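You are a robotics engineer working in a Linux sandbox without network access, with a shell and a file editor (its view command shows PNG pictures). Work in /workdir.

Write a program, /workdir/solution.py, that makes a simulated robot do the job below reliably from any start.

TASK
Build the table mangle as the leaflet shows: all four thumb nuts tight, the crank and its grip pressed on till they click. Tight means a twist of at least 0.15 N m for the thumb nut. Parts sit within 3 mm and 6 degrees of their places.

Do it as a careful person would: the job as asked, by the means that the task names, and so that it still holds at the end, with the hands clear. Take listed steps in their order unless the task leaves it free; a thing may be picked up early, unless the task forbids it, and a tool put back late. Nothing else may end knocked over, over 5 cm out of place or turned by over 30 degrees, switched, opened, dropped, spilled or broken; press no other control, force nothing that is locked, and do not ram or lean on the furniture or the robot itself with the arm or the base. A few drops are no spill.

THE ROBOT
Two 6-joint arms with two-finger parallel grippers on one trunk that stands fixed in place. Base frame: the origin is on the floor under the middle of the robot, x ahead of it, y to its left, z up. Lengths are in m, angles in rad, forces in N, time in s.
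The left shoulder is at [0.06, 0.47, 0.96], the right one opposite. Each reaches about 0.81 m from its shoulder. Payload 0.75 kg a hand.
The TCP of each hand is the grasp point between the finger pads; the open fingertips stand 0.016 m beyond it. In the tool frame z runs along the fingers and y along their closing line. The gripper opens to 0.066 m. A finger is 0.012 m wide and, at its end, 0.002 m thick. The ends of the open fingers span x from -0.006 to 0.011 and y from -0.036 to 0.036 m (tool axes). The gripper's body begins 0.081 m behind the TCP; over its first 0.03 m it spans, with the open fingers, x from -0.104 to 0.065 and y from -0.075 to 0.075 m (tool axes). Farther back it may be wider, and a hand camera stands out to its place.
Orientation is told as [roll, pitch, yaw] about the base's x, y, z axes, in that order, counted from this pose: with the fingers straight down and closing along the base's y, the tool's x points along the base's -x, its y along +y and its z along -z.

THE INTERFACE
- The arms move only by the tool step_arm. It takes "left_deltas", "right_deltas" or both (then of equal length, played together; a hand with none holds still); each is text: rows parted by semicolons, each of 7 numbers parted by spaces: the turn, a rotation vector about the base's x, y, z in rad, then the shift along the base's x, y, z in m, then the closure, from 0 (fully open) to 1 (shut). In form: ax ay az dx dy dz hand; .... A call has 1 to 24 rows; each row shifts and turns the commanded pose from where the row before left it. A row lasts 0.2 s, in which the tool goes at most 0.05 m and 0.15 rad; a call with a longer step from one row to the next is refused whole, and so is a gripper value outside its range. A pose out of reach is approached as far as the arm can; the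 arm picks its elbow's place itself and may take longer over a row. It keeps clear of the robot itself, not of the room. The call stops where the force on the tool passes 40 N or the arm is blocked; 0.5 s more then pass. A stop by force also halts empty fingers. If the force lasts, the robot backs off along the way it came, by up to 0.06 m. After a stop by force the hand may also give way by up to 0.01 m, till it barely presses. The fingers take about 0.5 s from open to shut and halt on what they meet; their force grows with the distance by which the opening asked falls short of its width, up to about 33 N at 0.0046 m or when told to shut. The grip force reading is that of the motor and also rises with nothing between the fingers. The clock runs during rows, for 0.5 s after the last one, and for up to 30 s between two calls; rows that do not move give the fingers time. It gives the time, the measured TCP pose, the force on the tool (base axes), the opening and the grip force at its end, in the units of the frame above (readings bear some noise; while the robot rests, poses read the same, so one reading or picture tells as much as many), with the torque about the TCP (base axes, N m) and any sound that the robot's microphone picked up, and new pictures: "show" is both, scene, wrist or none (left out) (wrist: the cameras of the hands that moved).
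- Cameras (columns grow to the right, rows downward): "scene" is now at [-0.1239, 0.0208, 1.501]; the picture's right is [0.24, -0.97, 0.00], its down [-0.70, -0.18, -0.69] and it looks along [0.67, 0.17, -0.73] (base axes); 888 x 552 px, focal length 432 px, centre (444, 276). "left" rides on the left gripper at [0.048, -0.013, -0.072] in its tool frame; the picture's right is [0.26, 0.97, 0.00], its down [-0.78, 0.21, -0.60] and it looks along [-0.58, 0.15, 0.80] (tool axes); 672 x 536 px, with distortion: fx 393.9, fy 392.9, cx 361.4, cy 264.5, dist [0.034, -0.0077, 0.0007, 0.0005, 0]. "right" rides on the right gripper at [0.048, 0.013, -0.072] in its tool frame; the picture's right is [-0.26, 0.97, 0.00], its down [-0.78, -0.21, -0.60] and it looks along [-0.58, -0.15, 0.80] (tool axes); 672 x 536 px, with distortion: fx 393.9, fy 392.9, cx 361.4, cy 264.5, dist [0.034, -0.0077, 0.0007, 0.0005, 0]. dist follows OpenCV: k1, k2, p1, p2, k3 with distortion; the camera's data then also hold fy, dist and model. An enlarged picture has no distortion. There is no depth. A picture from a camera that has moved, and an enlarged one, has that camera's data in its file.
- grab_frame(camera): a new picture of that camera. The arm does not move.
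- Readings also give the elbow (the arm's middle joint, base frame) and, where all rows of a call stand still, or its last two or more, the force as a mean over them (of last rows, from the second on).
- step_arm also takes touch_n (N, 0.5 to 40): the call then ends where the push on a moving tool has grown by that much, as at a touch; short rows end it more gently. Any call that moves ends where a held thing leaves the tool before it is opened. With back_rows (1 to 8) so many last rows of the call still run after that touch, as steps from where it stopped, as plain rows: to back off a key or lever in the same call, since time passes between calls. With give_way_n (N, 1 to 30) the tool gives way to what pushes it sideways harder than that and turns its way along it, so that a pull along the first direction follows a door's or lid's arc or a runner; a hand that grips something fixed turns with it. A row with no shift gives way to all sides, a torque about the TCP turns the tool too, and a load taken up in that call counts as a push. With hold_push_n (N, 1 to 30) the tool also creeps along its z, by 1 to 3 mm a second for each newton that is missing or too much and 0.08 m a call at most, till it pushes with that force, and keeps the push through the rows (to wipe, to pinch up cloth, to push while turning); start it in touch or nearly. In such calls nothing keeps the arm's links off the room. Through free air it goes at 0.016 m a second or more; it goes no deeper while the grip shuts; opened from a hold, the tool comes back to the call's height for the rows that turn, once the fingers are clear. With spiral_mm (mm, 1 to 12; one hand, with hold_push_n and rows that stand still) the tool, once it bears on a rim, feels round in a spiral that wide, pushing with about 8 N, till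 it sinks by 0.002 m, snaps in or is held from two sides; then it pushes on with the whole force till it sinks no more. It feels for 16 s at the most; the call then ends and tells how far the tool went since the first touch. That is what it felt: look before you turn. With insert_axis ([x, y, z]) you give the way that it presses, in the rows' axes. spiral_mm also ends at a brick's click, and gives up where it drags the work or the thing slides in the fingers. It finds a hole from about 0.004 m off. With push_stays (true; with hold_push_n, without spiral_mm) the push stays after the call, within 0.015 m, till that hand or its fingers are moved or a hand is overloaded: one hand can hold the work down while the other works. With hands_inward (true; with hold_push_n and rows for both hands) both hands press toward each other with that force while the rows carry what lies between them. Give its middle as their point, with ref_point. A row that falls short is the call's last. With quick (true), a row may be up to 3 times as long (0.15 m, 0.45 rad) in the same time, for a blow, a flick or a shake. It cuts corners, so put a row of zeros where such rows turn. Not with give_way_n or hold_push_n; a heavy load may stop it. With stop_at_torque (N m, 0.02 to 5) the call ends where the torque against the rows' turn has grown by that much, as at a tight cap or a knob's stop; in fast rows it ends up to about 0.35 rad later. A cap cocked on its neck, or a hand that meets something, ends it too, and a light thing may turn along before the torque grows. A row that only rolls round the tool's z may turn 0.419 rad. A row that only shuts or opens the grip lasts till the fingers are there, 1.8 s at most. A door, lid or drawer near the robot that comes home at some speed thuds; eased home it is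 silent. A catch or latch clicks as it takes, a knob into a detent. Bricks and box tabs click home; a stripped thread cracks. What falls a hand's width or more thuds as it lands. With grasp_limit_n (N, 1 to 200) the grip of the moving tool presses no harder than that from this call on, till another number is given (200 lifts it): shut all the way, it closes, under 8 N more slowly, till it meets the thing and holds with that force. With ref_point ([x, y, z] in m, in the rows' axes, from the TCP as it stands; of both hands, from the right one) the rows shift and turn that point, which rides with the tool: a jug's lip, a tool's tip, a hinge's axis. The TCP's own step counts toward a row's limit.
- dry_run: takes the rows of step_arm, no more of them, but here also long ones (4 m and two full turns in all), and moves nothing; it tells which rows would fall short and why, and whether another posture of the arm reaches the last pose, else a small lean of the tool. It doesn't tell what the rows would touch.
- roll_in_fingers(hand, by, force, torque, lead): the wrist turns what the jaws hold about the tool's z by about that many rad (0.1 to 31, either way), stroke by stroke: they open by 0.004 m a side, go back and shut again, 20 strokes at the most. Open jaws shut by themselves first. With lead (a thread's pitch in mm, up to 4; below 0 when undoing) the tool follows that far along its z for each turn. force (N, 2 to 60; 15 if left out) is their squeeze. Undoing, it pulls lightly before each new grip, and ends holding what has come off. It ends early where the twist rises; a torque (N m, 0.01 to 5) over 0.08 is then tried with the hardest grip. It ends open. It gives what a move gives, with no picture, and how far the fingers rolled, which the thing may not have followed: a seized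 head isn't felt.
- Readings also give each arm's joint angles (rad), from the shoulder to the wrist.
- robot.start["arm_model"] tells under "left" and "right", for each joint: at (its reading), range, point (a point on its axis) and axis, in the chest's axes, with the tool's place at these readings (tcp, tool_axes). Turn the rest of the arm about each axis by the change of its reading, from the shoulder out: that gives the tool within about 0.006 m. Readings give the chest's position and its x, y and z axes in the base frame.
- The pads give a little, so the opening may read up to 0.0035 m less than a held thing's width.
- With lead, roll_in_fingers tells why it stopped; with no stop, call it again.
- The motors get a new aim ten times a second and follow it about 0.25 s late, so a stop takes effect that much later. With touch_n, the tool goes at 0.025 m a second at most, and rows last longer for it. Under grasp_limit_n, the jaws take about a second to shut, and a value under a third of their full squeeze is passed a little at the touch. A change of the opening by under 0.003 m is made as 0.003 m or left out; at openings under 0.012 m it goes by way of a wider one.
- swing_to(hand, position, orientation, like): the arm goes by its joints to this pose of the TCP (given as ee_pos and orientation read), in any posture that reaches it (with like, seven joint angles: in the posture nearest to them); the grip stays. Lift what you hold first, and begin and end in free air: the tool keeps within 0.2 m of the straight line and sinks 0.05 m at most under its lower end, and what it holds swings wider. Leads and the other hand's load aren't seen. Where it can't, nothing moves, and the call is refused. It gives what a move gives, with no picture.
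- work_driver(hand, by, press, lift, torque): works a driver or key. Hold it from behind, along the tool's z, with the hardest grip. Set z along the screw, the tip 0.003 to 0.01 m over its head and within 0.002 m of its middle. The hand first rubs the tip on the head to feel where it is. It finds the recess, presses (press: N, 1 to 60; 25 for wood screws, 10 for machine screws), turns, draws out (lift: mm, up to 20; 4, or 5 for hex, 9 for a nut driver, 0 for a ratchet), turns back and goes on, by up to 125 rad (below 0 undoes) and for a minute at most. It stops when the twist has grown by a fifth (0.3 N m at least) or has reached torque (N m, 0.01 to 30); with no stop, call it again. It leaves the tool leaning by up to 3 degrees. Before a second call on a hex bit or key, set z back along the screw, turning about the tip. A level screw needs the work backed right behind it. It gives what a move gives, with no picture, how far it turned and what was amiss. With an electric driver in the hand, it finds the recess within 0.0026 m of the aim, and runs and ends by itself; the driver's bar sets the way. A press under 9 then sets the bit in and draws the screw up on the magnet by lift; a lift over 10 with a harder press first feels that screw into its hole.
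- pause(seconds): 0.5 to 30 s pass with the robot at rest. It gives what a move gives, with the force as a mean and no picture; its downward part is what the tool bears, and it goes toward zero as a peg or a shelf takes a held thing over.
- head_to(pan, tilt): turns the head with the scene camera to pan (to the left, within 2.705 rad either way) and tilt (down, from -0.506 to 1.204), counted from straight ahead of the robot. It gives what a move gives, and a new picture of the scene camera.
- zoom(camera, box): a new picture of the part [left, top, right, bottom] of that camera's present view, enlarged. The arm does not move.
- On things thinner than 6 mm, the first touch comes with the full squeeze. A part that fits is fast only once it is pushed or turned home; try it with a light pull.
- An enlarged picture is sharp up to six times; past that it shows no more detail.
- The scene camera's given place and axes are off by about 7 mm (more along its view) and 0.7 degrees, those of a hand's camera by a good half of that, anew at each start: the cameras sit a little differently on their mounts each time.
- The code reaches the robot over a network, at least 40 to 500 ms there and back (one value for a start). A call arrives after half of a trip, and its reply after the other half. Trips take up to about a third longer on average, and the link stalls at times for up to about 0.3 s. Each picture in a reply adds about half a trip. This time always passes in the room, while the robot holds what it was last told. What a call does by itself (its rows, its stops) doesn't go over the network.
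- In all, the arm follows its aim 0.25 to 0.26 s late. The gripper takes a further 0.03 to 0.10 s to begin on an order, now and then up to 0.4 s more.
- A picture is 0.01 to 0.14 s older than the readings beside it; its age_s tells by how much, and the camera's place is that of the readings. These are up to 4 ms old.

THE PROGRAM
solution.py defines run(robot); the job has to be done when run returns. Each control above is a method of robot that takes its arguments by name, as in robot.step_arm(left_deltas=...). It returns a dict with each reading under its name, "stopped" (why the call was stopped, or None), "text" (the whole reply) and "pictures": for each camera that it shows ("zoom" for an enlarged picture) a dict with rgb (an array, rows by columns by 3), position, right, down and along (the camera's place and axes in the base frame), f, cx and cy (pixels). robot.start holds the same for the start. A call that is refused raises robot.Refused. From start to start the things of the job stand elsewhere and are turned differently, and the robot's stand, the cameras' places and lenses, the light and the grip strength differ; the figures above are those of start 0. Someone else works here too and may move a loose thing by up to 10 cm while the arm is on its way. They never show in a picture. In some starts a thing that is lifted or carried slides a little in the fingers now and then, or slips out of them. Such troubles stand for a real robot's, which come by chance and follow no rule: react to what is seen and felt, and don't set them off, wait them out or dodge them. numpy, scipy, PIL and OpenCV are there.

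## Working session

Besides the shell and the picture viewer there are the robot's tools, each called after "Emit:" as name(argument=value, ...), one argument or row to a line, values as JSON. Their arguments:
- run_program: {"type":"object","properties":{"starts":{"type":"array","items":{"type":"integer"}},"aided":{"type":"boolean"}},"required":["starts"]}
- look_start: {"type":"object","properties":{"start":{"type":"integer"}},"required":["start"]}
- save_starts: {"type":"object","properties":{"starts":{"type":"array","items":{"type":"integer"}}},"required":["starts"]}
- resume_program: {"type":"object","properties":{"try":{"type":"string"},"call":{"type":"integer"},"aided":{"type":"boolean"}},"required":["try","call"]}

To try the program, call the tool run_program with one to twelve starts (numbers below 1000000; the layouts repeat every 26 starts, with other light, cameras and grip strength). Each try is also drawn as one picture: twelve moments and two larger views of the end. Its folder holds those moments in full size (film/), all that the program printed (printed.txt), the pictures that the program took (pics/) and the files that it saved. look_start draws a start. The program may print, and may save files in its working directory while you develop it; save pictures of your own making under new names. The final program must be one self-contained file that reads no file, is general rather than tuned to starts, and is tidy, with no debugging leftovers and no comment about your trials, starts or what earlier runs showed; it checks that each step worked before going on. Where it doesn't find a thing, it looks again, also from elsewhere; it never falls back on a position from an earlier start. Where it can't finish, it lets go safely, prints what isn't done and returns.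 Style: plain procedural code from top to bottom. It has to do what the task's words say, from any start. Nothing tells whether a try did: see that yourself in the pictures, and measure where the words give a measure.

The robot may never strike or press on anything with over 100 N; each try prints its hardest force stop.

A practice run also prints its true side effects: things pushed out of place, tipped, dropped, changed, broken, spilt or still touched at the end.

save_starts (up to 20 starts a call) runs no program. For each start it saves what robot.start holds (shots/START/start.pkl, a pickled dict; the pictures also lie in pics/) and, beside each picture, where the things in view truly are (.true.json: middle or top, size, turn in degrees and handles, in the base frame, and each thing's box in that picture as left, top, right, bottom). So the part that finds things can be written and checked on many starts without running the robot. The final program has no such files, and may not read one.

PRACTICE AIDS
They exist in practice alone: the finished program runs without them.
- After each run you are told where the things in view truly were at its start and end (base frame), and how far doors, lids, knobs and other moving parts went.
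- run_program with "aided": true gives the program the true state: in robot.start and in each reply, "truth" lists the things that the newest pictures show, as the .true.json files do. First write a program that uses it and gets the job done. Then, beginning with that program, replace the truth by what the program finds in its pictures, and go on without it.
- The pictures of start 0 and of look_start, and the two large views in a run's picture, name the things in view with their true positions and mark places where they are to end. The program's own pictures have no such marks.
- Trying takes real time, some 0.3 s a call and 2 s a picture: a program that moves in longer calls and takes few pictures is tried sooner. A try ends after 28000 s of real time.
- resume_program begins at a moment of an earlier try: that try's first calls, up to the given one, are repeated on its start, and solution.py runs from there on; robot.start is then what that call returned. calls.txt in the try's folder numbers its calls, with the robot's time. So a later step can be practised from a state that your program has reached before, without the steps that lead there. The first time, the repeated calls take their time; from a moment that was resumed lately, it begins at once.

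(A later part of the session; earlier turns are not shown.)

```bash
cd /workdir; cat src/85_mount.py src/99_run.py src/devtail.py
```

```text
# ---------------------------------------------------------------- the leaflet's steps

# The part, the side (and the stud) it goes to, and the parts that guide it.
STEPS = (
    [("drip pan", 0, [("base", 0)])]
    + [("frame", side, [("base", 0)]) for side in BOTH]
    + [("lower bearing", side, [("frame", side)]) for side in BOTH]
    + [(name, 0, [("frame", -1), ("frame", 1)]) for name in ("drive roller", "top roller")]
    + [("upper bearing", side, [("frame", side)]) for side in BOTH]
    + [("buffer", side, [("frame", side), ("upper bearing", side)]) for side in BOTH]
    + [("top bar", 0, [("frame", -1), ("frame", 1)])]
    + [("thumb nut", (side, stud), [("frame", side), ("top bar", 0)]) for stud in (1, -1) for side in BOTH]
    + [("crank", 0, [("drive roller", 0)]), ("grip", 0, [("crank", 0)])])

# In mm: how high a part sits on the frames, how far over its seat it enters its guides, where it is
# lined up anew on the way in, and how far over its seat it may be let go, the hand having no room lower down.
HEIGHTS = {"lower bearing": 36, "drive roller": 59.9, "top roller": 99.9, "upper bearing": 101.1, "buffer": 123.9, "top bar": 143}
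DEPTHS = {"drip pan": 20, "frame": 20, "lower bearing": 107, "drive roller": 91, "top roller": 51, "upper bearing": 42, "buffer": 19,
          "top bar": 15, "thumb nut": 7.2, "crank": 18, "grip": 24.3}
HALTS = {"drip pan": [8, 3], "drive roller": [24], "top roller": [6], "buffer": [11.5]}
SHORTS = {"lower bearing": (36, 44, 54, 0), "upper bearing": (0, 9, 13, 18), "thumb nut": (5.5,)}
PUSH_FITS = ("crank", "grip")


def seat_of(cell, step):
    """Where a step's part belongs, going by the parts that guide it, and the way out of that seat."""
    name, place, guides = step
    poses = [cell["mounted"][guide]["pose"] for guide in guides]
    if name in ("drip pan", "frame"):
        return poses[0] @ spot(0, 95 * place, 16.2), Z
    if name == "thumb nut":
        return poses[0] @ spot(24 * place[1], 0, 150.8), poses[0][:3, 2]
    if name == "crank":
        return crank_seat(cell), -poses[0][:3, 1]
    if name == "grip":
        return pose(carry(poses[0], PIN * MM), turn_between(Y, poses[0][:3, 1])), -poses[0][:3, 1]
    if place:
        return poses[0] @ spot(0, 0, HEIGHTS[name]), poses[0][:3, 2]
    right, left = (carry(T, 145 * MM * Z) for T in poses)
    return pose((right + left) / 2 * [1, 1, 0] + (16.2 + HEIGHTS[name]) * MM * Z, turn_between(Y, unit((left - right) * [1, 1, 0]))), Z


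def goals_of(cell, step):
    """The poses in which a step's part may be let go. The crank may go on at a swing, but only held by its hub."""
    name, depth = step[0], DEPTHS[step[0]]
    seat, way = seat_of(cell, step)
    turns = KINDS[name]["same"] + ([turn(np.pi * Z) @ R for R in KINDS[name]["same"]] if name == "top roller" else [])
    turns = [(R, 0) for R in turns] + [(turn(side * swing * DEG * Y), 1 + swing / 120) for side in BOTH for swing in range(15, 140, 15) if name == "crank"]
    return [{"pose": pose(way * short * MM) @ seat @ pose(R=R), "way": way, "travel": (depth - short + 25) * MM, "cost": cost + 0.04 * short,
             "short": short * MM, "turn": pose(R=R), "width": 20 * MM * (name == "crank")} for R, cost in turns for short in SHORTS.get(name, [0])]


def height_over(cell, step, part):
    seat, way = seat_of(cell, step)
    return (part["pose"][:3, 3] - seat[:3, 3]) @ way


def aim_for(cell, hand, step, goal, height):
    """The tool's pose that puts the held part so high over its seat."""
    seat, way = seat_of(cell, step)
    return pose(way * height + hand["held"].get("allowance", 0) + goal.get("dither", 0)) @ seat @ goal["turn"] @ inverse(hand["grasp"])


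def guides_of(cell, step):
    return [cell["mounted"][guide] for guide in step[2]]


def line_up(cell, hand, step, goal, height, tolerance, attempts):
    """Brings the held part in line with its seat, so high over it. False if the part is lost."""
    lever = np.clip(hand["held"]["shape"]["radius"], 0.03, 0.1)
    for attempt in range(attempts):
        target, mouth, way = aim_for(cell, hand, step, goal, height), hand["grasp"][:3, 3], seat_of(cell, step)[1]
        if norm(misfit(hand, target, mouth, lever, way)[1]) < tolerance + attempt * 0.12 * MM + 0.004 * lever:
            break
        settle(cell, hand, target, 0.8 * tolerance + 0.003 * lever, mouth, lever, way)
        if not still_held(cell, hand, guides_of(cell, step)):
            return False
    return True


def offer(cell, hand, step, goal):
    """Brings the held part to just outside its seat's mouth. False if the part is lost."""
    for gap, tolerance in ((12, 4), (3, 0.6)):
        height = (DEPTHS[step[0]] + gap) * MM
        glide(cell, hand, aim_for(cell, hand, step, goal, height), 6 * MM)
        if not still_held(cell, hand, guides_of(cell, step)) or not line_up(cell, hand, step, goal, height, tolerance * MM, 6):
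            return False
    return True


def off_line(cell, step, part):
    """How far the part's mouth lies to the side of the way into its seat."""
    seat, way = seat_of(cell, step)
    return norm(np.cross(part["pose"][:3, 3] - seat[:3, 3], way))


def rub(cell, hand, step, goal, height, radius):
    """Circles the held part round its aim while it bears lightly on a rim, so that it finds the mouth."""
    way, T = seat_of(cell, step)[1], aim_for(cell, hand, step, goal, height)
    shifts = [turn(way * 4 * np.pi * share) @ unit(np.cross(way, X)) * radius * min(1, 3 * share, 8 - 8 * share) for share in np.linspace(0, 1, 21)]
    trace(cell, hand, [pose(shift) @ T for shift in shifts], contact=True)


def slide_to(cell, hand, step, goal, height):
    """Slides the held part in to a height. Where it catches, it is circled, or eased off and tried a little to one side."""
    part, way = hand["held"], seat_of(cell, step)[1]
    pace = 2.5 * MM if height > (DEPTHS[step[0]] - 8) * MM or step[0] in PUSH_FITS else 5 * MM
    for attempt in range(4):
        now = height_over(cell, step, part)
        if attempt % 2:
            rub(cell, hand, step, goal, now - 2.5 * MM, (1 + 0.5 * attempt) * MM)
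        elif attempt:
            goal["tries"] = goal.get("tries", 0) + 1
            goal["dither"] = turn(way * 2.4 * goal["tries"]) @ unit(np.cross(way, X)) * min(0.4 * goal["tries"], 1.2) * MM
            glide(cell, hand, pose(way * 3 * MM) @ tool(hand), 2.5 * MM, contact=True)
            if not still_held(cell, hand, guides_of(cell, step)) or not line_up(cell, hand, step, goal, now + 2.5 * MM, 0.6 * MM, 3):
                return False
        glide(cell, hand, aim_for(cell, hand, step, goal, max(height, now - 10 * MM) - attempt * MM if attempt else height), pace, contact=True)
        if attempt and height_over(cell, step, part) < now - 6 * MM and now - 10 * MM > height:
            glide(cell, hand, aim_for(cell, hand, step, goal, height), pace, contact=True)
        relax(cell, hand)
        if not still_held(cell, hand, guides_of(cell, step)):
            return False
        in_line = off_line(cell, step, part) < (1.3 if step[0] == "thumb nut" else 4.5) * MM
        if height_over(cell, step, part) < height + 4 * MM and in_line or "snap" in cell["sounds"]:
            return True
    return False


def press_on(cell, hand, step):
    """Presses the held part home, harder and harder, till it clicks. False if it doesn't."""
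    for force in range(3, 34, 3):
        if "snap" in cell["sounds"] or push(cell, hand, -force * seat_of(cell, step)[1], hand["held"]["pose"][:3, 3])["stopped"]:
            break
    relax(cell, hand)
    return "snap" in cell["sounds"]


def slide_in(cell, hand, step, goal):
    """Slides the held part from its seat's mouth to where it is to be let go. False if it catches."""
    name, halts = step[0], [halt * MM for halt in HALTS.get(step[0], [])]
    end = MM if name in PUSH_FITS else goal["short"] - 1.5 * MM
    cell["sounds"] = ""
    for height in [h for h in [(DEPTHS[name] - 7) * MM] + halts if h > end] + [end]:
        if not slide_to(cell, hand, step, goal, height):
            return name == "buffer" and bool(hand["held"]) and height_over(cell, step, hand["held"]) < 6 * MM
        if name == "grip" and height > end:
            find_swing(cell, hand, cell["mounted"]["crank", 0])
            if off_line(cell, step, hand["held"]) > 4.5 * MM:
                return False
        if height in halts and not line_up(cell, hand, step, goal, height, 0.9 * MM, 2):
            return False
    if name == "thumb nut":
        orbit(cell, hand, hand["held"], 0.7, MM)
    return name not in PUSH_FITS or press_on(cell, hand, step)


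def insert(cell, hand, step, goal):
    """Takes the held part to its seat and into it. False if it is lost or doesn't go in."""
    part, guides, depth = hand["held"], guides_of(cell, step), DEPTHS[step[0]]
    for guide in guides:
        guide["cov"] = play_of(guide)
    q = reachable(hand, aim_for(cell, hand, step, goal, (depth + 25) * MM))
    if q is None or not travel(cell, hand, q) or not still_held(cell, hand, guides):
        return False
    for _ in range(2):
        if step[0] == "grip":
            find_swing(cell, hand, guides[0])
        if not offer(cell, hand, step, goal):
            return False
        if slide_in(cell, hand, step, goal):
            return True
        if hand["held"]:
            glide(cell, hand, pose(seat_of(cell, step)[1] * ((depth + 12) * MM - height_over(cell, step, part))) @ tool(hand), 5 * MM)
        if not hand["held"] or not still_held(cell, hand, guides):
            return False
    return False


def misplacement(cell, step, part):
    """The shift and the angle between a part and its seat."""
    seat, name = seat_of(cell, step)[0], step[0]
    seat = seat @ pose(R=turn(swing_of(part) * Y)) if name == "crank" else seat
    turns = [np.eye(3)] + [turn(np.pi * Z)] * (name == "top roller")
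    return middle_of(part) - carry(seat, part["shape"]["middle"]), min(turn_apart(name, part["pose"][:3, :3], seat[:3, :3] @ R) for R in turns)


def seated(cell, step, part):
    """Whether a part that was let go sits well enough to go on. Pan and top roller have play, and are to lie in its middle."""
    (shift, angle), name = misplacement(cell, step, part), step[0]
    part["checks"] = part.get("checks", 0) + 1
    if name == "thumb nut":
        return norm(shift[:2]) < 2.5 * MM and shift[2] < 9 * MM and angle < 10 * DEG
    if name == "buffer":
        shift[2] = max(0.0, shift[2] - 4 * MM)
    if name in ("drip pan", "top roller") and part["checks"] < 5:
        part["allowance"] = np.clip(part.get("allowance", 0) - 0.6 * shift * [name == "drip pan", 1, 0], -2.5 * MM, 2.5 * MM)
        if norm(shift[:2]) > 1.8 * MM if name == "drip pan" else abs(shift[1]) > 1.2 * MM:
            return False
    return name in PUSH_FITS or (norm(shift) < 2.5 * MM and angle < 5 * DEG if part["checks"] < 3 else norm(shift) < 4.5 * MM and angle < 8 * DEG)


def find_in_seat(cell, hand, step, part):
    """Finds where on its way into the seat a part that was let go has stopped. False if the pictures don't show it there."""
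    if part["name"] == "crank":
        find_swing(cell, hand, part)
        return part["score"] > 0.25
    view, way = look(cell, hand, [part]), seat_of(cell, step)[1]
    if view and part["score"] < 0.5:
        others = without(cell["things"], part) + bodies(hand, T=tool(hand))[:2]
        fits = [search(view, [dict(part, pose=pose(way * height * MM) @ part["pose"])], others) for height in np.arange(4, DEPTHS[step[0]] + 4, 4)]
        best = max(fits, key=lambda fit: fit["score"])
        if best["score"] > max(0.45, part["score"] + 0.15):
            part.update(pose=best["things"][0]["pose"], score=best["score"])
    if part["name"] in LONG_PARTS or view is None or part["score"] < 0.35:
        inspect(cell, [part])
    return part["score"] > 0.25


def fit_part(cell, hand, step, goal):
    """Puts the held part into its seat, lets go and checks how it sits."""
    part, name = hand["held"], step[0]
    if not insert(cell, hand, step, goal):
        return False
    let_go(cell, hand, opening_for(hand, tool(hand), hand["pinch"], obstacles_for(cell, hand))[0])
    seat, way = seat_of(cell, step)
    if name in ("drip pan", "top roller"):
        part.update(pose=pose(misplacement(cell, step, part)[0] * [1, 1, 0]) @ seat, cov=spread((1.2, 1.5, 1), 0.8))
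    elif name == "crank":
        part.update(swung(dict(part, pose=seat), swing_of(part)), mounted=True)
    else:
        part.update(pose=pose(way * 6 * MM * (name == "thumb nut")) @ seat, cov=spread(0.8, 0.8) + np.pad(np.outer(way, way), (0, 3)) * (2 * MM) ** 2)
    withdraw(cell, hand)
    if not find_in_seat(cell, hand, step, part) and name not in PUSH_FITS:
        forget(cell, part)
        return False
    part["mounted"] = seated(cell, step, part)
    if part["mounted"] and name == "thumb nut" and not screw_on(cell, part) and not screw_on(cell, part):
        part["mounted"] = height_over(cell, step, part) < 4.8 * MM
    if part["mounted"]:
        part["cov"] = play_of(part)
        cell["mounted"][step[:2]] = part
    part["astray"] = not part["mounted"]
    return part["mounted"]


def do_step(cell, step):
    """Fetches a step's part and mounts it, trying again where something goes amiss."""
    name, setbacks = step[0], 0
    if name == "grip":
        hang_crank(cell, 10 * DEG)
    for _ in range(24):
        holder = next((hand for hand in cell["hands"].values() if hand["held"]), None)
        if not loose_parts(cell, name):
            search_bench(cell, name)
        parts = [holder["held"]] if holder else [part for part in loose_parts(cell, name) if part.get("astray")] or loose_parts(cell, name)
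        routes = [(route, part) for part in parts for route in [plan(cell, part, goals_of(cell, step))] if route]
        route, part = min(routes, key=lambda option: option[0]["cost"] + option[1]["leaning"], default=(None, None))
        if route and not holder:
            pick(cell, part, route)
        elif route and "turn" not in route["stop"]:
            put_down(cell, holder, route["stop"]["pose"])
        elif route and fit_part(cell, holder, step, route["stop"]):
            return True
        else:
            setbacks += 1
            if setbacks > 5:
                break
            if holder and holder["held"] and (not route or setbacks == 3):
                set_aside(cell, holder)
            elif not route:
                look_again(cell, parts)
    return False


def finish(cell):
    """Hangs the crank, goes back to nuts that didn't get tight and looks the mangle over. Gives what is amiss."""
    crank, parts = cell["mounted"]["crank", 0], [cell["mounted"][step[:2]] for step in STEPS[:-1]]
    forget(cell, cell["mounted"]["grip", 0])
    crank["shape"] = SHAPES["crank with grip"]
    find_swing(cell, min(cell["hands"].values(), key=lambda hand: norm(tool(hand)[:3, 3] - middle_of(crank))), crank)
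    amiss = ["the crank doesn't hang down"] * (not hang_crank(cell, 3 * DEG))
    amiss += ["a thumb nut isn't tight" for nut in parts if not nut.get("tight", True) and not screw_on(cell, nut)]
    inspect(cell, parts)
    for step, part in zip(STEPS, parts):
        shift, angle = misplacement(cell, step, part)
        amiss += ["the %s seems to sit off its place" % step[0]] * bool(norm(shift) > 3 * MM or angle > 6 * DEG)
    return amiss


def run(robot):
    cell = set_up(robot)
    if cell is None:
        print("Not done: the bench wasn't found, so nothing is mounted.")
        return
    for index, step in enumerate(STEPS):
        if not do_step(cell, step):
            amiss = ["the %s isn't mounted" % later[0] for later in STEPS[index:]]
            break
    else:
        amiss = finish(cell)
    for hand in cell["hands"].values():
        if hand["held"]:
            set_aside(cell, hand)
        park(cell, hand)
    print("Not done: %s." % "; ".join(amiss) if amiss else "The mangle is built.")


# ================= DEV ONLY =================
import pickle, time, traceback, copy
from PIL import Image, ImageDraw
np.set_printoptions(precision=1, suppress=True, linewidth=220)
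DEV = {"calls": 0, "time": 0, "depth": 0, "moves": [], "n": 0, "last": None, "t0": time.time()}
def dlog(*a):
    with open("log.txt", "a") as f: print("%4d %4.0f %s" % (DEV["calls"], DEV["time"], " " * DEV["depth"]), *a, file=f)
class Counted:
    def __init__(s, robot): s.r, s.start, s.Refused = robot, robot.start, robot.Refused
    def __getattr__(s, name):
        def call(**kw):
            if time.time() - DEV["t0"] > DEV_CAP: raise RuntimeError("time cap")
            r = getattr(s.r, name)(**kw); DEV["calls"] += 1; DEV["time"] = r.get("time", DEV["time"]); DEV["last"] = r
            if r.get("stopped"): dlog("STOPPED", name, r["stopped"])
            extra = [l for l in r.get("text", "").split("\n") if l and not l.startswith(("time", "left", "right", "chest", "head pan", "stopped", "stops so far"))]
            if extra and name not in ("grab_frame", "zoom"): dlog("TEXT", name, " | ".join(extra)[:400])
            return r
        return call
def strip(cell):
    shapes = {id(v): k for k, v in SHAPES.items()}
    class P(pickle.Pickler):
        def persistent_id(s, o): return shapes.get(id(o)) if isinstance(o, dict) else "robot" if isinstance(o, Counted) else None
    return P
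def dsave(cell, tag, **more):
    with open("ck_%04d_%s.pkl" % (DEV["calls"], tag), "wb") as f: strip(cell)(f).dump(dict(more, cell=cell, calls=DEV["calls"]))
def dload(path, robot=None):
    class U(pickle.Unpickler):
        def persistent_load(s, k): return robot if k == "robot" else SHAPES[k]
    return U(open(path, "rb")).load()
def mm(v): return np.round(np.asarray(v) * 1000, 1)
def pstr(T): return "%s %s" % (mm(T[:3, 3]), np.round(turn_vector(T[:3, :3]) / DEG, 1))
def wrap(name, before=None, after=None):
    inner = globals()[name]
    def outer(*a, **k):
        c = before(*a, **k) if before else None
        DEV["depth"] += 1; t = time.process_time()
        try: r = inner(*a, **k)
        finally: DEV["depth"] -= 1
        if after: after(r, c, time.process_time() - t, *a, **k)
        return r
    globals()[name] = outer
def draw(view, things, others, name):
    im = Image.fromarray(view["rgb"]); d = ImageDraw.Draw(im); pts, _, _, own = visible_edges(view, things, others, 5.0)
    for (u, v), o in zip(project(view, pts)[0], own): d.point([(u + .5, v + .5), (u + 1.5, v + .5)], fill=(255, 0, 255) if things[o].get("rides") else (0, 255, 255))
    im.save(name, quality=88)
def _look(r, c, t, cell, hand, focus=()):
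    if r is None: return dlog("look", hand["side"], "LOST")
    s = step_of(tool(hand) @ inverse(c[0]), c[0][:3, 3]); held = hand["held"]; txt = ""
    if held:
        g = step_of(hand["grasp"] @ inverse(c[1]), carry(c[1], held["shape"]["middle"])); txt = "| held %.2f/%d %s %s" % (held["score"], held["count"], mm(g[:3]), g[3:] / DEG)
    for f, p in zip(focus, c[2]):
        g = step_of(f["pose"] @ inverse(p), middle_of(f)); txt += " | %s %.2f/%d %s %s" % (f["name"][:9], f["score"], f["count"], mm(g[:3]), g[3:] / DEG)
    dlog("look", hand["side"][0], "%.1fs" % t, mm(s[:3]), s[3:] / DEG, txt)
    os.makedirs("ov", exist_ok=True); draw(r, cell["things"] + bodies(hand, T=tool(hand))[:2], screens_of(cell, hand), "ov/%04d.jpg" % DEV["calls"])
wrap("look", lambda cell, hand, focus=(): (tool(hand), hand.get("grasp"), [f["pose"] for f in focus]), _look)
def _follow(r, c, t, cell, hand, path, contact=False, **k):
    DEV["moves"].append(dict(c, side=hand["side"], path=np.array(path), end=hand["q"].copy(), contact=contact, call=DEV["calls"], read=hand["read"], held=hand["held"] and hand["held"]["name"]))
    A, B = links(hand, path[-1])[2], links(hand, hand["q"])[2]
    if len(path) > 1 or contact: dlog("move", hand["side"][0], len(path), "by", mm(A[:3, 3] - links(hand, c["q"])[2][:3, 3]), "miss", mm(B[:3, 3] - A[:3, 3]), "F", r[hand["side"] + "_contact_force"], "C" * contact)
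wrap("follow", lambda cell, hand, *a, **k: dict(q=hand["q"].copy(), aim=hand["aim"].copy(), way=hand["way"].copy(), fr=friction_of(hand, hand["q"])), _follow)
wrap("settle", lambda cell, hand, goal, tol, point=TIP, lever=0.03, loose=Z: (DEV["calls"], misfit(hand, goal, point, lever, loose)[1]), lambda r, c, t, *a, **k: dlog("settle", mm(c[1]), "->", mm(r), "in", DEV["calls"] - c[0]))
wrap("plan", None, lambda r, c, t, cell, part, goals: dlog("plan", part["name"], pstr(part["pose"]), "%.1fs" % t, r and "%s cost %.1f n%d w%.0f z@pick %s z@stop %s %s" % (
    r["hand"]["side"], r["cost"], r["stretches"], r["width"] * 1000, np.round((part["pose"] @ r["grasp"])[:3, 2] * 10), np.round((r["stop"]["pose"] @ r["grasp"])[:3, 2] * 10), "goal" if "turn" in r["stop"] else mm(r["stop"]["pose"][:3, 3]))))
def _found(r, c, t, views, things, screens):
    for x in things[c:]: dlog("found", x["name"], pstr(x["pose"]), "r%.2f" % x["rating"], "lean" * x["leaning"])
    dlog("find %.1fs missing" % t, missing(things))
wrap("find_parts", lambda v, things, s: len(things), _found)
wrap("set_fingers", None, lambda r, c, t, cell, hand, w, **k: dlog("fingers", mm(w), "->", mm(hand["width"]), r[hand["side"] + "_gripper_force"]))
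wrap("calibrate_mount", lambda cell, hand: hand["mount"], lambda r, c, t, cell, hand: dlog("mount", r, pstr(inverse(c) @ hand["mount"])))
for _n in DEV_TRACE:
    wrap(_n, (lambda n: lambda *a, **k: dlog(n.upper()))(_n), (lambda n: lambda r, c, t, *a, **k: dlog(n, "=", r if not isinstance(r, dict) else "dict") if r is not None else None)(_n))
wrap("seated", None, lambda r, c, t, cell, step, part: dlog("seated", r, pstr(part["pose"]), "seat", pstr(seat_of(cell, step)[0])))
wrap("watch_nut", None, lambda r, c, t, cell, hand, nut: dlog("watch", r and mm(r), "in tool", mm(carry(inverse(tool(hand)) @ nut["pose"], 7.5 * MM * Z))))
wrap("wrench", None, lambda r, c, t, *a: dlog("wrench %.2f" % r))
wrap("orbit", None, lambda r, c, t, cell, hand, *a: dlog("orbit tw %.2f w %.1f" % (-hand["wrench"][3:] @ hand["read"][:3, 2], hand["width"] * 1000), np.round(hand["wrench"][:3])))
wrap("turning_stance", None, lambda r, c, t, cell, nut: dlog("stance", r[0] and (r[0]["side"], round(np.degrees(np.arccos(-r[1][2, 2]))))))
wrap("push", None, lambda r, c, t, cell, hand, f, p: dlog("push %.0f" % norm(f), mm(tool(hand)[:3, 3]), np.round(hand["wrench"][:3]), cell["sounds"]))
wrap("slide_to", None, lambda r, c, t, cell, hand, step, goal, h: dlog("slide_to", mm(h), r, hand["held"] and mm((inverse(seat_of(cell, step)[0]) @ hand["held"]["pose"])[:3, 3])))
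wrap("inspect", lambda cell, parts: [p["pose"] for p in parts], lambda r, c, t, cell, parts: [dlog("inspect", p["name"], "%.2f" % p["score"], mm(middle_of(p) - carry(T, p["shape"]["middle"])), "at", mm(middle_of(p))) for p, T in zip(parts, c)])
def _swing(r, c, t, cell, hand, crank):
    dlog("swing %.1f -> %.1f %.2f %.1fs" % (c, swing_of(crank) / DEG, crank["score"], t), "hub", mm(crank["pose"][:3, 3]), "base", pstr(cell["mounted"]["base", 0]["pose"]))
    draw(DEV["head"], cell["things"], screens_of(cell), "ov/%04d.jpg" % (DEV["calls"] - 1))
wrap("find_swing", lambda cell, hand, crank: swing_of(crank) / DEG, _swing)
wrap("mangle_view", None, lambda r, c, t, *a: DEV.update(head=r))
wrap("rub", None, lambda r, c, t, cell, hand, step, *a: dlog("rub", mm((inverse(seat_of(cell, step)[0]) @ hand["held"]["pose"])[:3, 3])))
def run(robot):
    robot = Counted(robot); first = 0; cell = None
    try:
        if DEV_RESUME:
            ck = dload(DEV_RESUME, robot); cell, first, DEV["calls"] = ck["cell"], ck["index"], ck["calls"]; cell.setdefault("sounds", ""); cell["mounted"].setdefault(("base", 0), cell["things"][2])
        else:
            cell = set_up(robot)
        dlog("origin", mm(cell["origin"]))
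        if DEV_SCRIPT: return exec(open("/workdir/" + DEV_SCRIPT).read(), dict(globals(), cell=cell, robot=robot))
        for index in range(first, min(DEV_LAST, len(STEPS))):
            if index in DEV_SKIP: continue
            dsave(cell, "s%02d" % index, index=index); DEV["index"] = index; dlog("=== STEP", index, STEPS[index][:2], "real %.0f cpu %.0f" % (time.time() - DEV["t0"], time.process_time()))
            if not do_step(cell, STEPS[index]):
                print("Not done from", index, STEPS[index][:2]); break
        else:
            dsave(cell, "s%02d" % (index + 1), index=index + 1)
            if index + 1 == len(STEPS): print("AMISS", finish(cell))
        if not any(hand["held"] for hand in cell["hands"].values()):
            for hand in cell["hands"].values(): park(cell, hand)
    except Exception as e:
        dlog(traceback.format_exc()); print("CRASH", repr(e)[:200])
    finally:
        dlog("END real %.0f cpu %.0f" % (time.time() - DEV["t0"], time.process_time())); pickle.dump(DEV["moves"], open("moves.pkl", "wb"))
        if cell: dsave(cell, "end", index=DEV.get("index", 0))
```

```bash
cd /workdir; cat src/70_survey.py src/40_find.py
```

```text
# ---------------------------------------------------------------- getting to know the bench

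PARKED = {"left": np.array([-1.0, -0.45, 2.0, 0, 1.5, 0]), "right": np.array([-0.15, -0.45, 2.0, 0, 1.5, 0])}
BENCH_HEIGHT = 0.75


def park(cell, hand):
    if np.abs(hand["q"] - PARKED[hand["side"]]).max() > 0.15:
        travel(cell, hand, PARKED[hand["side"]])


def other_hand(cell, hand):
    return cell["hands"]["left" if hand["side"] == "right" else "right"]


def corners_of(x, y, z):
    return np.array([(a, b, c) for a in x for b in y for c in z]) * MM


def find_bench(cell):
    """Finds the board in the head's picture and makes the middle of the base the origin."""
    view = view_of(take_readings(cell, cell["robot"].grab_frame(camera="scene"))["pictures"]["scene"])
    bench = [thing_at(name, np.eye(4)) for name in ("board", "holders", "base")]
    aim, fits = on_level(view, view["centre"], BENCH_HEIGHT), []
    for x in (-0.2, -0.1, 0, 0.1, 0.2):
        for y in (-0.12, 0, 0.12):
            guess = dict(view, pose=pose(-aim - [x, y, 0]) @ view["told"], rides=True)
            fits.append(search(guess, bench, rig={"pivot": guess["pose"][:3, 3], "cov": spread((45, 45, 15), 0.7)}, count=2))
    fit = max(fits, key=lambda fit: fit["score"] * min(1.0, fit["counts"].sum() / 300))
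    if fit["score"] < 0.35:
        return False
    found = fit["views"][0]["pose"]
    cell["origin"] = view["told"][:3, 3] - found[:3, 3]
    cell["scene"] = {"pose": found, "f": view["f"], "centre": view["centre"], "size": view["valid"].shape[::-1], "fix": found @ inverse(view["told"])}
    cell["things"], cell["mounted"]["base", 0] = bench, bench[2]
    for hand in cell["hands"].values():
        hand["shoulder"] = hand["shoulder"] - cell["origin"]
        hand["read"] = pose(-cell["origin"]) @ hand["read"]
    return True


def board_views(cell):
    """Three enlarged pictures of the board, with both arms out of the way."""
    for hand in cell["hands"].values():
        park(cell, hand)
    views = [dict(scene_view(cell, corners_of((-245, 125), y, (0, 30))), rides=True) for y in ((120, 395), (-140, 200), (-395, -120))]
    fit = match(views, fixed(cell["things"]), screens_of(cell), {"pivot": views[0]["pose"][:3, 3], "cov": spread(5, 0.4)}, (10, 6, 4))
    cell["scene"].update(pose=fit["lift"] @ cell["scene"]["pose"], fix=fit["lift"] @ cell["scene"]["fix"])
    return [dict(view, rides=False) for view in fit["views"]]


def survey(cell):
    """Looks over the board from the head, forgets the loose parts that are gone and finds those that are missing."""
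    views = board_views(cell)
    for thing in [thing for thing in cell["things"] if thing["name"] in KINDS and not thing.get("mounted") and not thing.get("rides")]:
        fit = match(views, [thing], without(cell["things"], thing) + screens_of(cell), None, (4,), gap=3.0)
        if fit["counts"][0] > 40 and fit["score"] < 0.25:
            cell["things"] = without(cell["things"], thing)
    for _ in range(2):
        find_parts(views, cell["things"], screens_of(cell))


def mangle_view(cell, y):
    """A picture from the head of a stretch of the mangle. Where the mangle has slid as a whole, that is noted."""
    base, built = cell["mounted"]["base", 0], [thing for thing in cell["things"] if thing.get("mounted") or thing["name"] == "base"]
    view = scene_view(cell, carry(base["pose"], corners_of((-60, 60), y, (0, 150))))
    rig = {"pivot": base["pose"][:3, 3], "cov": spread((5, 5, 0.01), (0.01, 0.01, 1.5))}
    fit = search(dict(view, rides=True), fixed(built), screens_of(cell) + without(cell["things"], *built), rig)
    if fit["score"] > 0.35 and norm(fit["steps"][0] * [1, 1, 1, 0, 0, 0.1]) > 1.5 * MM:
        for thing in built:
            thing["pose"] = inverse(fit["lift"]) @ thing["pose"]
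    return view


def inspect(cell, parts):
    """Looks from the head at how parts sit in the mangle, with both arms out of the way."""
    for hand in cell["hands"].values():
        park(cell, hand)
    views = [dict(mangle_view(cell, y), rides=True) for y in ((-150, 0), (0, 115))]
    things = parts + fixed(without(cell["things"], *parts))
    fit = match(views, things, screens_of(cell), {"pivot": views[0]["pose"][:3, 3], "cov": spread(1.5, 0.1)}, (10, 6, 4))
    for part, found, score, count in zip(parts, fit["things"], fit["scores"], fit["counts"]):
        if count > 30:
            part.update(pose=found["pose"] if score > 0.28 else part["pose"], score=max(score, part["score"]))


def viewpoint(cell, hand, point, distance, spin=0.0):
    """A posture from which the hand's camera looks at a point, or None."""
    obstacles, camera, options = cell["things"] + screens_of(cell, hand), hand["mount"], []
    outward = unit((point - hand["shoulder"]) * [1, 1, 0])
    for lean in np.arange(-20, 61, 10) * DEG:
        for roll in spin + np.arange(-30, 31, 15) * DEG:
            R = turn(np.cross(outward, Z) * lean) @ turn_between(X, outward) @ FINGERS_DOWN @ turn(roll * Z)
            T = pose(point - R @ (camera[:3, 3] + distance * camera[:3, 2]), R)
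            options.append((float(posture_cost(hand, T, 0)) + abs(roll - spin) + 2 * angle_between(R @ camera[:3, 2], -Z) ** 2, T))
    for cost, T in sorted(options, key=lambda option: option[0]):
        if cost < NEVER and room_at(hand, T, hand["width"], obstacles, 0.03) >= 0.03:
            return reachable(hand, T)
    return None


def scout(cell, hand, point, distance=0.33, spin=0.0):
    """Looks at a place with a hand's camera and takes note of missing parts there."""
    q = viewpoint(cell, hand, point, distance, spin)
    if q is not None:
        park(cell, other_hand(cell, hand))
        travel(cell, hand, q)
        hand["calibrated"] = hand.get("calibrated") or calibrate_mount(cell, hand)
        view = look(cell, hand)
        if view and missing(cell["things"]):
            find_parts([view], cell["things"], screens_of(cell, hand) + bodies(hand, T=tool(hand))[:2])


def search_bench(cell, name):
    """Looks for a part from the head, then with the hands all over the bench."""
    survey(cell)
    for x, y in ((60, 300), (60, -300), (-150, 290), (-150, -290), (0, 0), (-170, 0), (190, 300), (190, -300)):
        point = np.array([x, y, 0]) * MM
        for spin in (0, 1.2, -1.2):
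            if not loose_parts(cell, name):
                scout(cell, min(cell["hands"].values(), key=lambda hand: norm(point - hand["shoulder"])), point, 0.3, spin)


def look_again(cell, parts):
    """Forgets parts that can't be taken as they seem to lie, and looks at their places from close by."""
    for part in parts:
        point = middle_of(part)
        forget(cell, part)
        for spin in (0, 1.2, -1.2):
            if not any(norm(middle_of(thing) - point) < 0.03 for thing in loose_parts(cell, part["name"])):
                scout(cell, min(cell["hands"].values(), key=lambda hand: norm(point - hand["shoulder"])), point, 0.24, spin)


def loose_parts(cell, name):
    return [thing for thing in cell["things"] if thing["name"] == name and not thing.get("mounted")]


def set_up(robot):
    """Finds the bench and the parts, and lets both hands learn where they truly are."""
    cell = {"robot": robot, "origin": np.zeros(3), "chest": np.array(robot.start["chest position"]), "things": [], "mounted": {}, "sounds": "",
            "hands": {side: new_hand(side, robot.start) for side in ("left", "right")}}
    for side, hand in cell["hands"].items():
        raised = hand["q"] - [0, 0.2, 0, 0, 0, 0]
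        follow(cell, hand, joint_line(hand, hand["q"], raised) + joint_line(hand, raised, PARKED[side]))
    pan, tilt = robot.start["head pan, tilt"]
    for turn_by, nod in ((0, 0), (0.15, 0.1), (-0.15, 0.1), (0, -0.15)):
        if turn_by or nod:
            robot.head_to(pan=pan + turn_by, tilt=min(tilt + nod, 1.2))
        if find_bench(cell):
            survey(cell)
            for side, y in (("right", -0.25), ("left", 0.27)):
                for x, spin in ((-0.12, 0), (0.02, 1.2), (0.02, -1.2)):
                    scout(cell, cell["hands"][side], np.array([x, y, 0]), spin=spin)
            return cell
    return None


# ---------------------------------------------------------------- finding loose parts

RESTING = spread((1.5, 1.5, 0.25), (0.4, 0.4, 4))
LEANING = spread(2.5, 6)
TEMPLATES = {}


def ramp(values, low, high):
    return np.clip((values - low) / (high - low), 0, 1)


def colour_masks(view, things):
    """How well each pixel has each of the parts' colours, judged against the wood of the board."""
    tones = np.log(cv2.GaussianBlur(view["rgb"], (0, 0), 1.0).astype(np.float32) + 8)
    warm = (tones[..., 0] - tones[..., 2] > 0.3) & (view["valid"] > 0)
    bare = warm & (silhouette(view, things[:1]) > silhouette(view, [t for t in things[1:] if t["name"] != "table"]))
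    tones = tones - (np.median(tones[bare], axis=0) if bare.sum() > 2000 else [5.25, 5.05, 4.6])
    light, red, yellow = tones.mean(2), tones[..., 0] - tones[..., 1], tones[..., 1] - tones[..., 2]
    grey = ramp(yellow, -0.08, -0.22) * ramp(red - 0.4 * yellow, -0.2, -0.1) * ramp(red, 0.45, 0.3) * ramp(yellow, -0.75, -0.6)
    return {"brass": ramp(yellow + 0.12 * light, 0.14, 0.34), "red": ramp(red, 0.35, 0.6) * ramp(yellow, 0.4, 0.2),
            "green": ramp(red, -0.28, -0.4) * ramp(yellow, -0.42, -0.3), "blue": ramp(yellow, -0.6, -0.8), "steel": grey,
            "cream": grey * ramp(light, -0.7, -0.3),
            "black": np.maximum(grey * ramp(light, -0.2, -0.6), ramp(light, -1.1, -1.6) * ramp(yellow, 0.45, 0.25) * ramp(np.abs(red), 0.5, 0.3))}


def sphere(count):
    k = np.arange(count) + 0.5
    z, a = 1 - 2 * k / count, k * np.pi * (3 - np.sqrt(5))
    return np.c_[np.sqrt(1 - z * z) * np.cos(a), np.sqrt(1 - z * z) * np.sin(a), z]


SIGHTS = sphere(200)


def template(name, sight):
    """80 edge points of a part as seen along one of the SIGHTS: place, normal, whether on the outline."""
    if (name, sight) not in TEMPLATES:
        model, R = SHAPES[name], turn_between(Z, SIGHTS[sight])
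        view = {"pose": pose(model["middle"] - SIGHTS[sight] * model["radius"] * 15, R), "f": 1500.0,
                "centre": np.array([120.0, 120.0]), "valid": np.ones((240, 240), np.uint8)}
        points, normals, outline, _ = visible_edges(view, [thing_at(name, np.eye(4))], [], 4.0)
        inside = cv2.erode(silhouette(view, [thing_at(name, np.eye(4))]), np.ones((5, 5), np.uint8))
        column, row = np.round(project(view, points)[0] + 2 * normals).astype(int).T
        rows = np.c_[points - model["middle"], normals @ R[:, :2].T, outline & (inside[row, column] == 0)]
        TEMPLATES[name, sight] = rows[np.linspace(0, len(rows) - 1, 80).astype(int)]
    return TEMPLATES[name, sight]


def on_level(view, pixel, height):
    eye, line = view["pose"][:3, 3], sight_line(view, pixel)
    return eye + line * (height - eye[2]) / min(line[2], -0.05)


def likely_turns(view, name, mask, free, centre, turns, count):
    """Of the given orientations, the few that best explain the picture near centre, with their pixels."""
    half, slack, (pixel, depth) = 27, 14, project(view, centre)
    scale = 24 * depth / (view["f"] * SHAPES[name]["radius"])
    size = 2 * (half + slack) + 1
    warp = np.c_[scale * np.eye(2), half + slack - scale * pixel]
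    image = smoothed(view, max(0.7, round(0.5 / scale, 1)))
    image, mask, free = (cv2.warpAffine(a, warp, (size, size), borderMode=cv2.BORDER_REPLICATE) for a in (image, mask, free))
    mask = cv2.GaussianBlur(mask, (0, 0), 1.3)
    fields = np.stack(edge_fields(image, 0.8) + [-0.2 * cv2.Sobel(mask, -1, 1, 0), -0.2 * cv2.Sobel(mask, -1, 0, 1)]) * free
    windows = np.lib.stride_tricks.sliding_window_view(fields, (2 * slack + 1,) * 2, axis=(1, 2)).reshape(-1, (2 * slack + 1) ** 2)
    turns = np.array(turns)
    rows = np.array([template(name, sight) for sight in np.argmax(unit(centre - view["pose"][:3, 3]) @ turns @ SIGHTS.T, axis=1)])
    points = centre + rows[..., :3] @ turns.transpose(0, 2, 1)
    pixels = project(view, points)[0]
    nx, ny = np.moveaxis(unit(project(view, points + 1e-4 * rows[..., 3:6] @ turns.transpose(0, 2, 1))[0] - pixels), 2, 0)
    column, row = np.moveaxis(np.clip(np.round((pixels - pixel) * scale).astype(int) + half, 0, 2 * half), 2, 0)
    outline = rows[..., 6] / np.maximum(rows[..., 6].mean(1, keepdims=True), 0.2)
    weights = np.stack([nx * nx - ny * ny, 2 * nx * ny, nx * outline, ny * outline], axis=2).astype(np.float32)
    cells = (row * (2 * half + 1) + column)[..., None] + np.arange(4) * (2 * half + 1) ** 2
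    values = csr_matrix((weights.ravel(), cells.ravel(), np.arange(len(turns) + 1) * 320), (len(turns), len(windows))) @ windows / 80
    best, found = values.max(1), []
    for k in np.argsort(-best)[:40 * count]:
        if len(found) < count and best[k] > 0.8 * best.max() and all(turn_apart(name, turns[k], R) > 25 * DEG for R, _ in found):
            shift = np.array(divmod(values[k].argmax(), 2 * slack + 1))[::-1] - slack
            found.append((turns[k], pixel + shift / scale))
    return found


def come_to_rest(view, thing, supports):
    """Slides a thing along the line of sight till it lies on something."""
    line, corners = unit(middle_of(thing) - view["pose"][:3, 3]), carry(thing["pose"], thing["shape"]["corners"])
    line = line / -min(line[2], -0.2)
    lowest = pose(line * (corners[:, 2].min() + 10 * MM)) @ thing["pose"]
    low, high = 0.0, 0.0
    while high < 40 * MM and gap_to(dict(thing, pose=pose(-line * high) @ lowest), supports, MM) < -0.7 * MM:
        low, high = high, high + 2.5 * MM
    for _ in range(4 if high else 0):
        half = (low + high) / 2
        low, high = (half, high) if gap_to(dict(thing, pose=pose(-line * half) @ lowest), supports, MM) < -0.7 * MM else (low, half)
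    T = pose(-line * (high + 0.6 * MM * (high > 0))) @ lowest
    return dict(thing, pose=T)


def rating(view, thing, score, mask, free):
    """How well a fitted thing explains the picture: by its edges and by its colour."""
    inside = silhouette(view, [thing])
    reach = 1 + 2 * int(0.12 * np.sqrt(inside.sum()) + 1)
    shown, near = inside * free, (cv2.dilate(inside, np.ones((reach, reach), np.uint8)) - inside) * free
    agreement = (mask * shown).sum() / (shown.sum() + (mask * near).sum() + 1)
    return float(score * np.sqrt(agreement) * min(1.0, shown.sum() / (0.7 * inside.sum() + 1)) ** 0.5)


def fitted(view, thing, things, mask, free):
    fit = match([view], [thing], things, None, (max(5, int(thing["shape"]["radius"] * 0.15 * view["f"] / project(view, middle_of(thing))[1])), 6, 4), gap=3.0)
    thing = fit["things"][0]
    return dict(thing, rating=rating(view, thing, fit["score"], mask, free) - 0.03 * thing["leaning"])


def identify(view, name, pixel, things, mask, free, thorough=True):
    """The pose of a part of this kind that best explains the picture around a pixel."""
    kind, found = KINDS[name], []
    centre = on_level(view, pixel, min(SHAPES[name]["high"] - SHAPES[name]["low"]) / 2)
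    for R, at in likely_turns(view, name, mask, free, centre, lying_turns(name, 48), 4):
        thing = thing_at(name, centred(name, R, on_level(view, at, centre[2])), cov=spread((3, 3, 0.25), (0.4, 0.4, 8)), leaning=False)
        found.append(fitted(view, come_to_rest(view, thing, things), things, mask, free))
    best = max(found, key=lambda thing: thing["rating"], default={"rating": 0})
    crowd = [t for t in things if t["name"] not in ("board", "table")]
    may_lean = found and (abs(edge_distance(centre)) < SHAPES[name]["radius"] or gap_to(best, crowd, 2 * MM) < 2 * MM)
    if best["rating"] > 0.15 and (may_lean or thorough and best["rating"] < 0.4) and SHAPES[name]["radius"] < 0.05:
        turns = ([turn_between(kind["axis"], axis) for axis in sphere(400)] if "axis" in kind else
                 [yaw @ turn_between(down, -Z) for down in sphere(150) for yaw in spins(Z, 24)])
        for R, at in likely_turns(view, name, mask, free, centre, turns, 5):
            thing = thing_at(name, centred(name, R, on_level(view, at, centre[2])), cov=spread(2, 10), leaning=True)
            for _ in range(2):
                thing = fitted(view, come_to_rest(view, thing, things), things, mask, free)
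            found.append(thing)
    return max(found, key=lambda thing: thing["rating"], default=None)


def edge_distance(point):
    """How far within the board's outline a point lies."""
    board = SHAPES["board"]
    return float(np.min(np.r_[point[:2] - board["low"][:2], board["high"][:2] - point[:2]]))


def blobs(view, name, mask, count):
    """The pixels around which the mask has about as much of its colour as such a part shows."""
    model, distance = SHAPES[name], project(view, on_level(view, np.array(mask.shape[::-1]) / 2, 0))[1]
    size = model["radius"] * view["f"] / distance
    step = max(1, int(size / 8))
    density = cv2.GaussianBlur(cv2.blur(mask, (step, step))[::step, ::step], (0, 0), 0.45 * size / step, borderType=cv2.BORDER_CONSTANT)
    sides = np.sort(model["high"] - model["low"])
    least = 0.1 * min(1.0, sides[0] * sides[2] / model["radius"] ** 2)
    rows, columns = np.nonzero((density == cv2.dilate(density, np.ones((7, 7), np.uint8))) & (density > least))
    peaks = [np.array([columns[k], rows[k]]) * float(step) for k in np.argsort(-density[rows, columns])[:count]]
    if model["radius"] > 0.03:
        _, _, boxes, _ = cv2.connectedComponentsWithStats(cv2.morphologyEx((mask > 0.5).astype(np.uint8), cv2.MORPH_CLOSE, np.ones((5, 5), np.uint8)))
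        boxes = [box for box in boxes[1:] if 0.9 * size < np.hypot(box[2], box[3]) < 3 * size and box[4] > least * size ** 2]
        peaks = [box[:2] + box[2:4] / 2 for box in boxes[:count]] + peaks[:count - 2]
    return peaks


def missing(things):
    return [name for name, kind in KINDS.items() for _ in range(kind["count"] - sum(t["name"] == name for t in things))]


def find_parts(views, things, screens):
    """Adds to things the parts that are missing from them and that the views show."""
    masks = [colour_masks(view, things + screens) for view in views]
    zone = thing_at("table", np.eye(4))
    zones = [silhouette(view, [zone, dict(zone, pose=spot(0, 0, 28))]) for view in views]
    for names in (("frame", "drive roller", "top roller", "top bar", "drip pan"),
                  ("buffer", "grip", "lower bearing", "upper bearing", "thumb nut", "crank")):
        found, names = [], [name for name in names if name in missing(things)]
        for view, colours, zone in zip(views, masks, zones):
            solid_things = [t for t in things + screens if t["name"] not in ("board", "table")]
            free = (view["valid"] > silhouette(view, [t for t in solid_things if t["name"] not in ("holders", "leaflet", "drip pan")])).astype(np.float32)
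            unexplained = zone * (1 - cv2.dilate(silhouette(view, solid_things), np.ones((5, 5), np.uint8))) * view["valid"]
            for name in names:
                mask, at_home = colours[KINDS[name]["colour"]].astype(np.float32), 0
                for home in KINDS[name]["homes"]:
                    thing = thing_at(name, home, cov=spread((1, 1, 0.25), (0.4, 0.4, 1.5)), leaning=False)
                    if in_view(view, thing) and view["valid"][tuple(np.clip(project(view, middle_of(thing))[0].astype(int), 0, np.array(mask.shape[::-1]) - 1))[::-1]]:
                        found.append(fitted(view, thing, [t for t in things if t["name"] != "holders"] + screens, mask, free))
                        found[-1]["rating"] *= 1.2
                        at_home += found[-1]["rating"] > 0.4
                if at_home < KINDS[name]["count"]:
                    found += [identify(view, name, pixel, things + screens, mask, free) for pixel in blobs(view, name, mask * unexplained, KINDS[name]["count"] + 3)]
        new = []
        for thing in sorted(filter(None, found), key=lambda thing: -thing["rating"]):
            if thing["rating"] > 0.25 and thing["name"] in missing(things) and gap_to(thing, [t for t in things if t["name"] in KINDS], MM) > -3 * MM \
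                    and all(norm(middle_of(thing) - middle_of(other)) > 15 * MM for other in new):
                new.append(dict(thing, cov=LEANING if thing["leaning"] else RESTING))
                things.append(new[-1])
```

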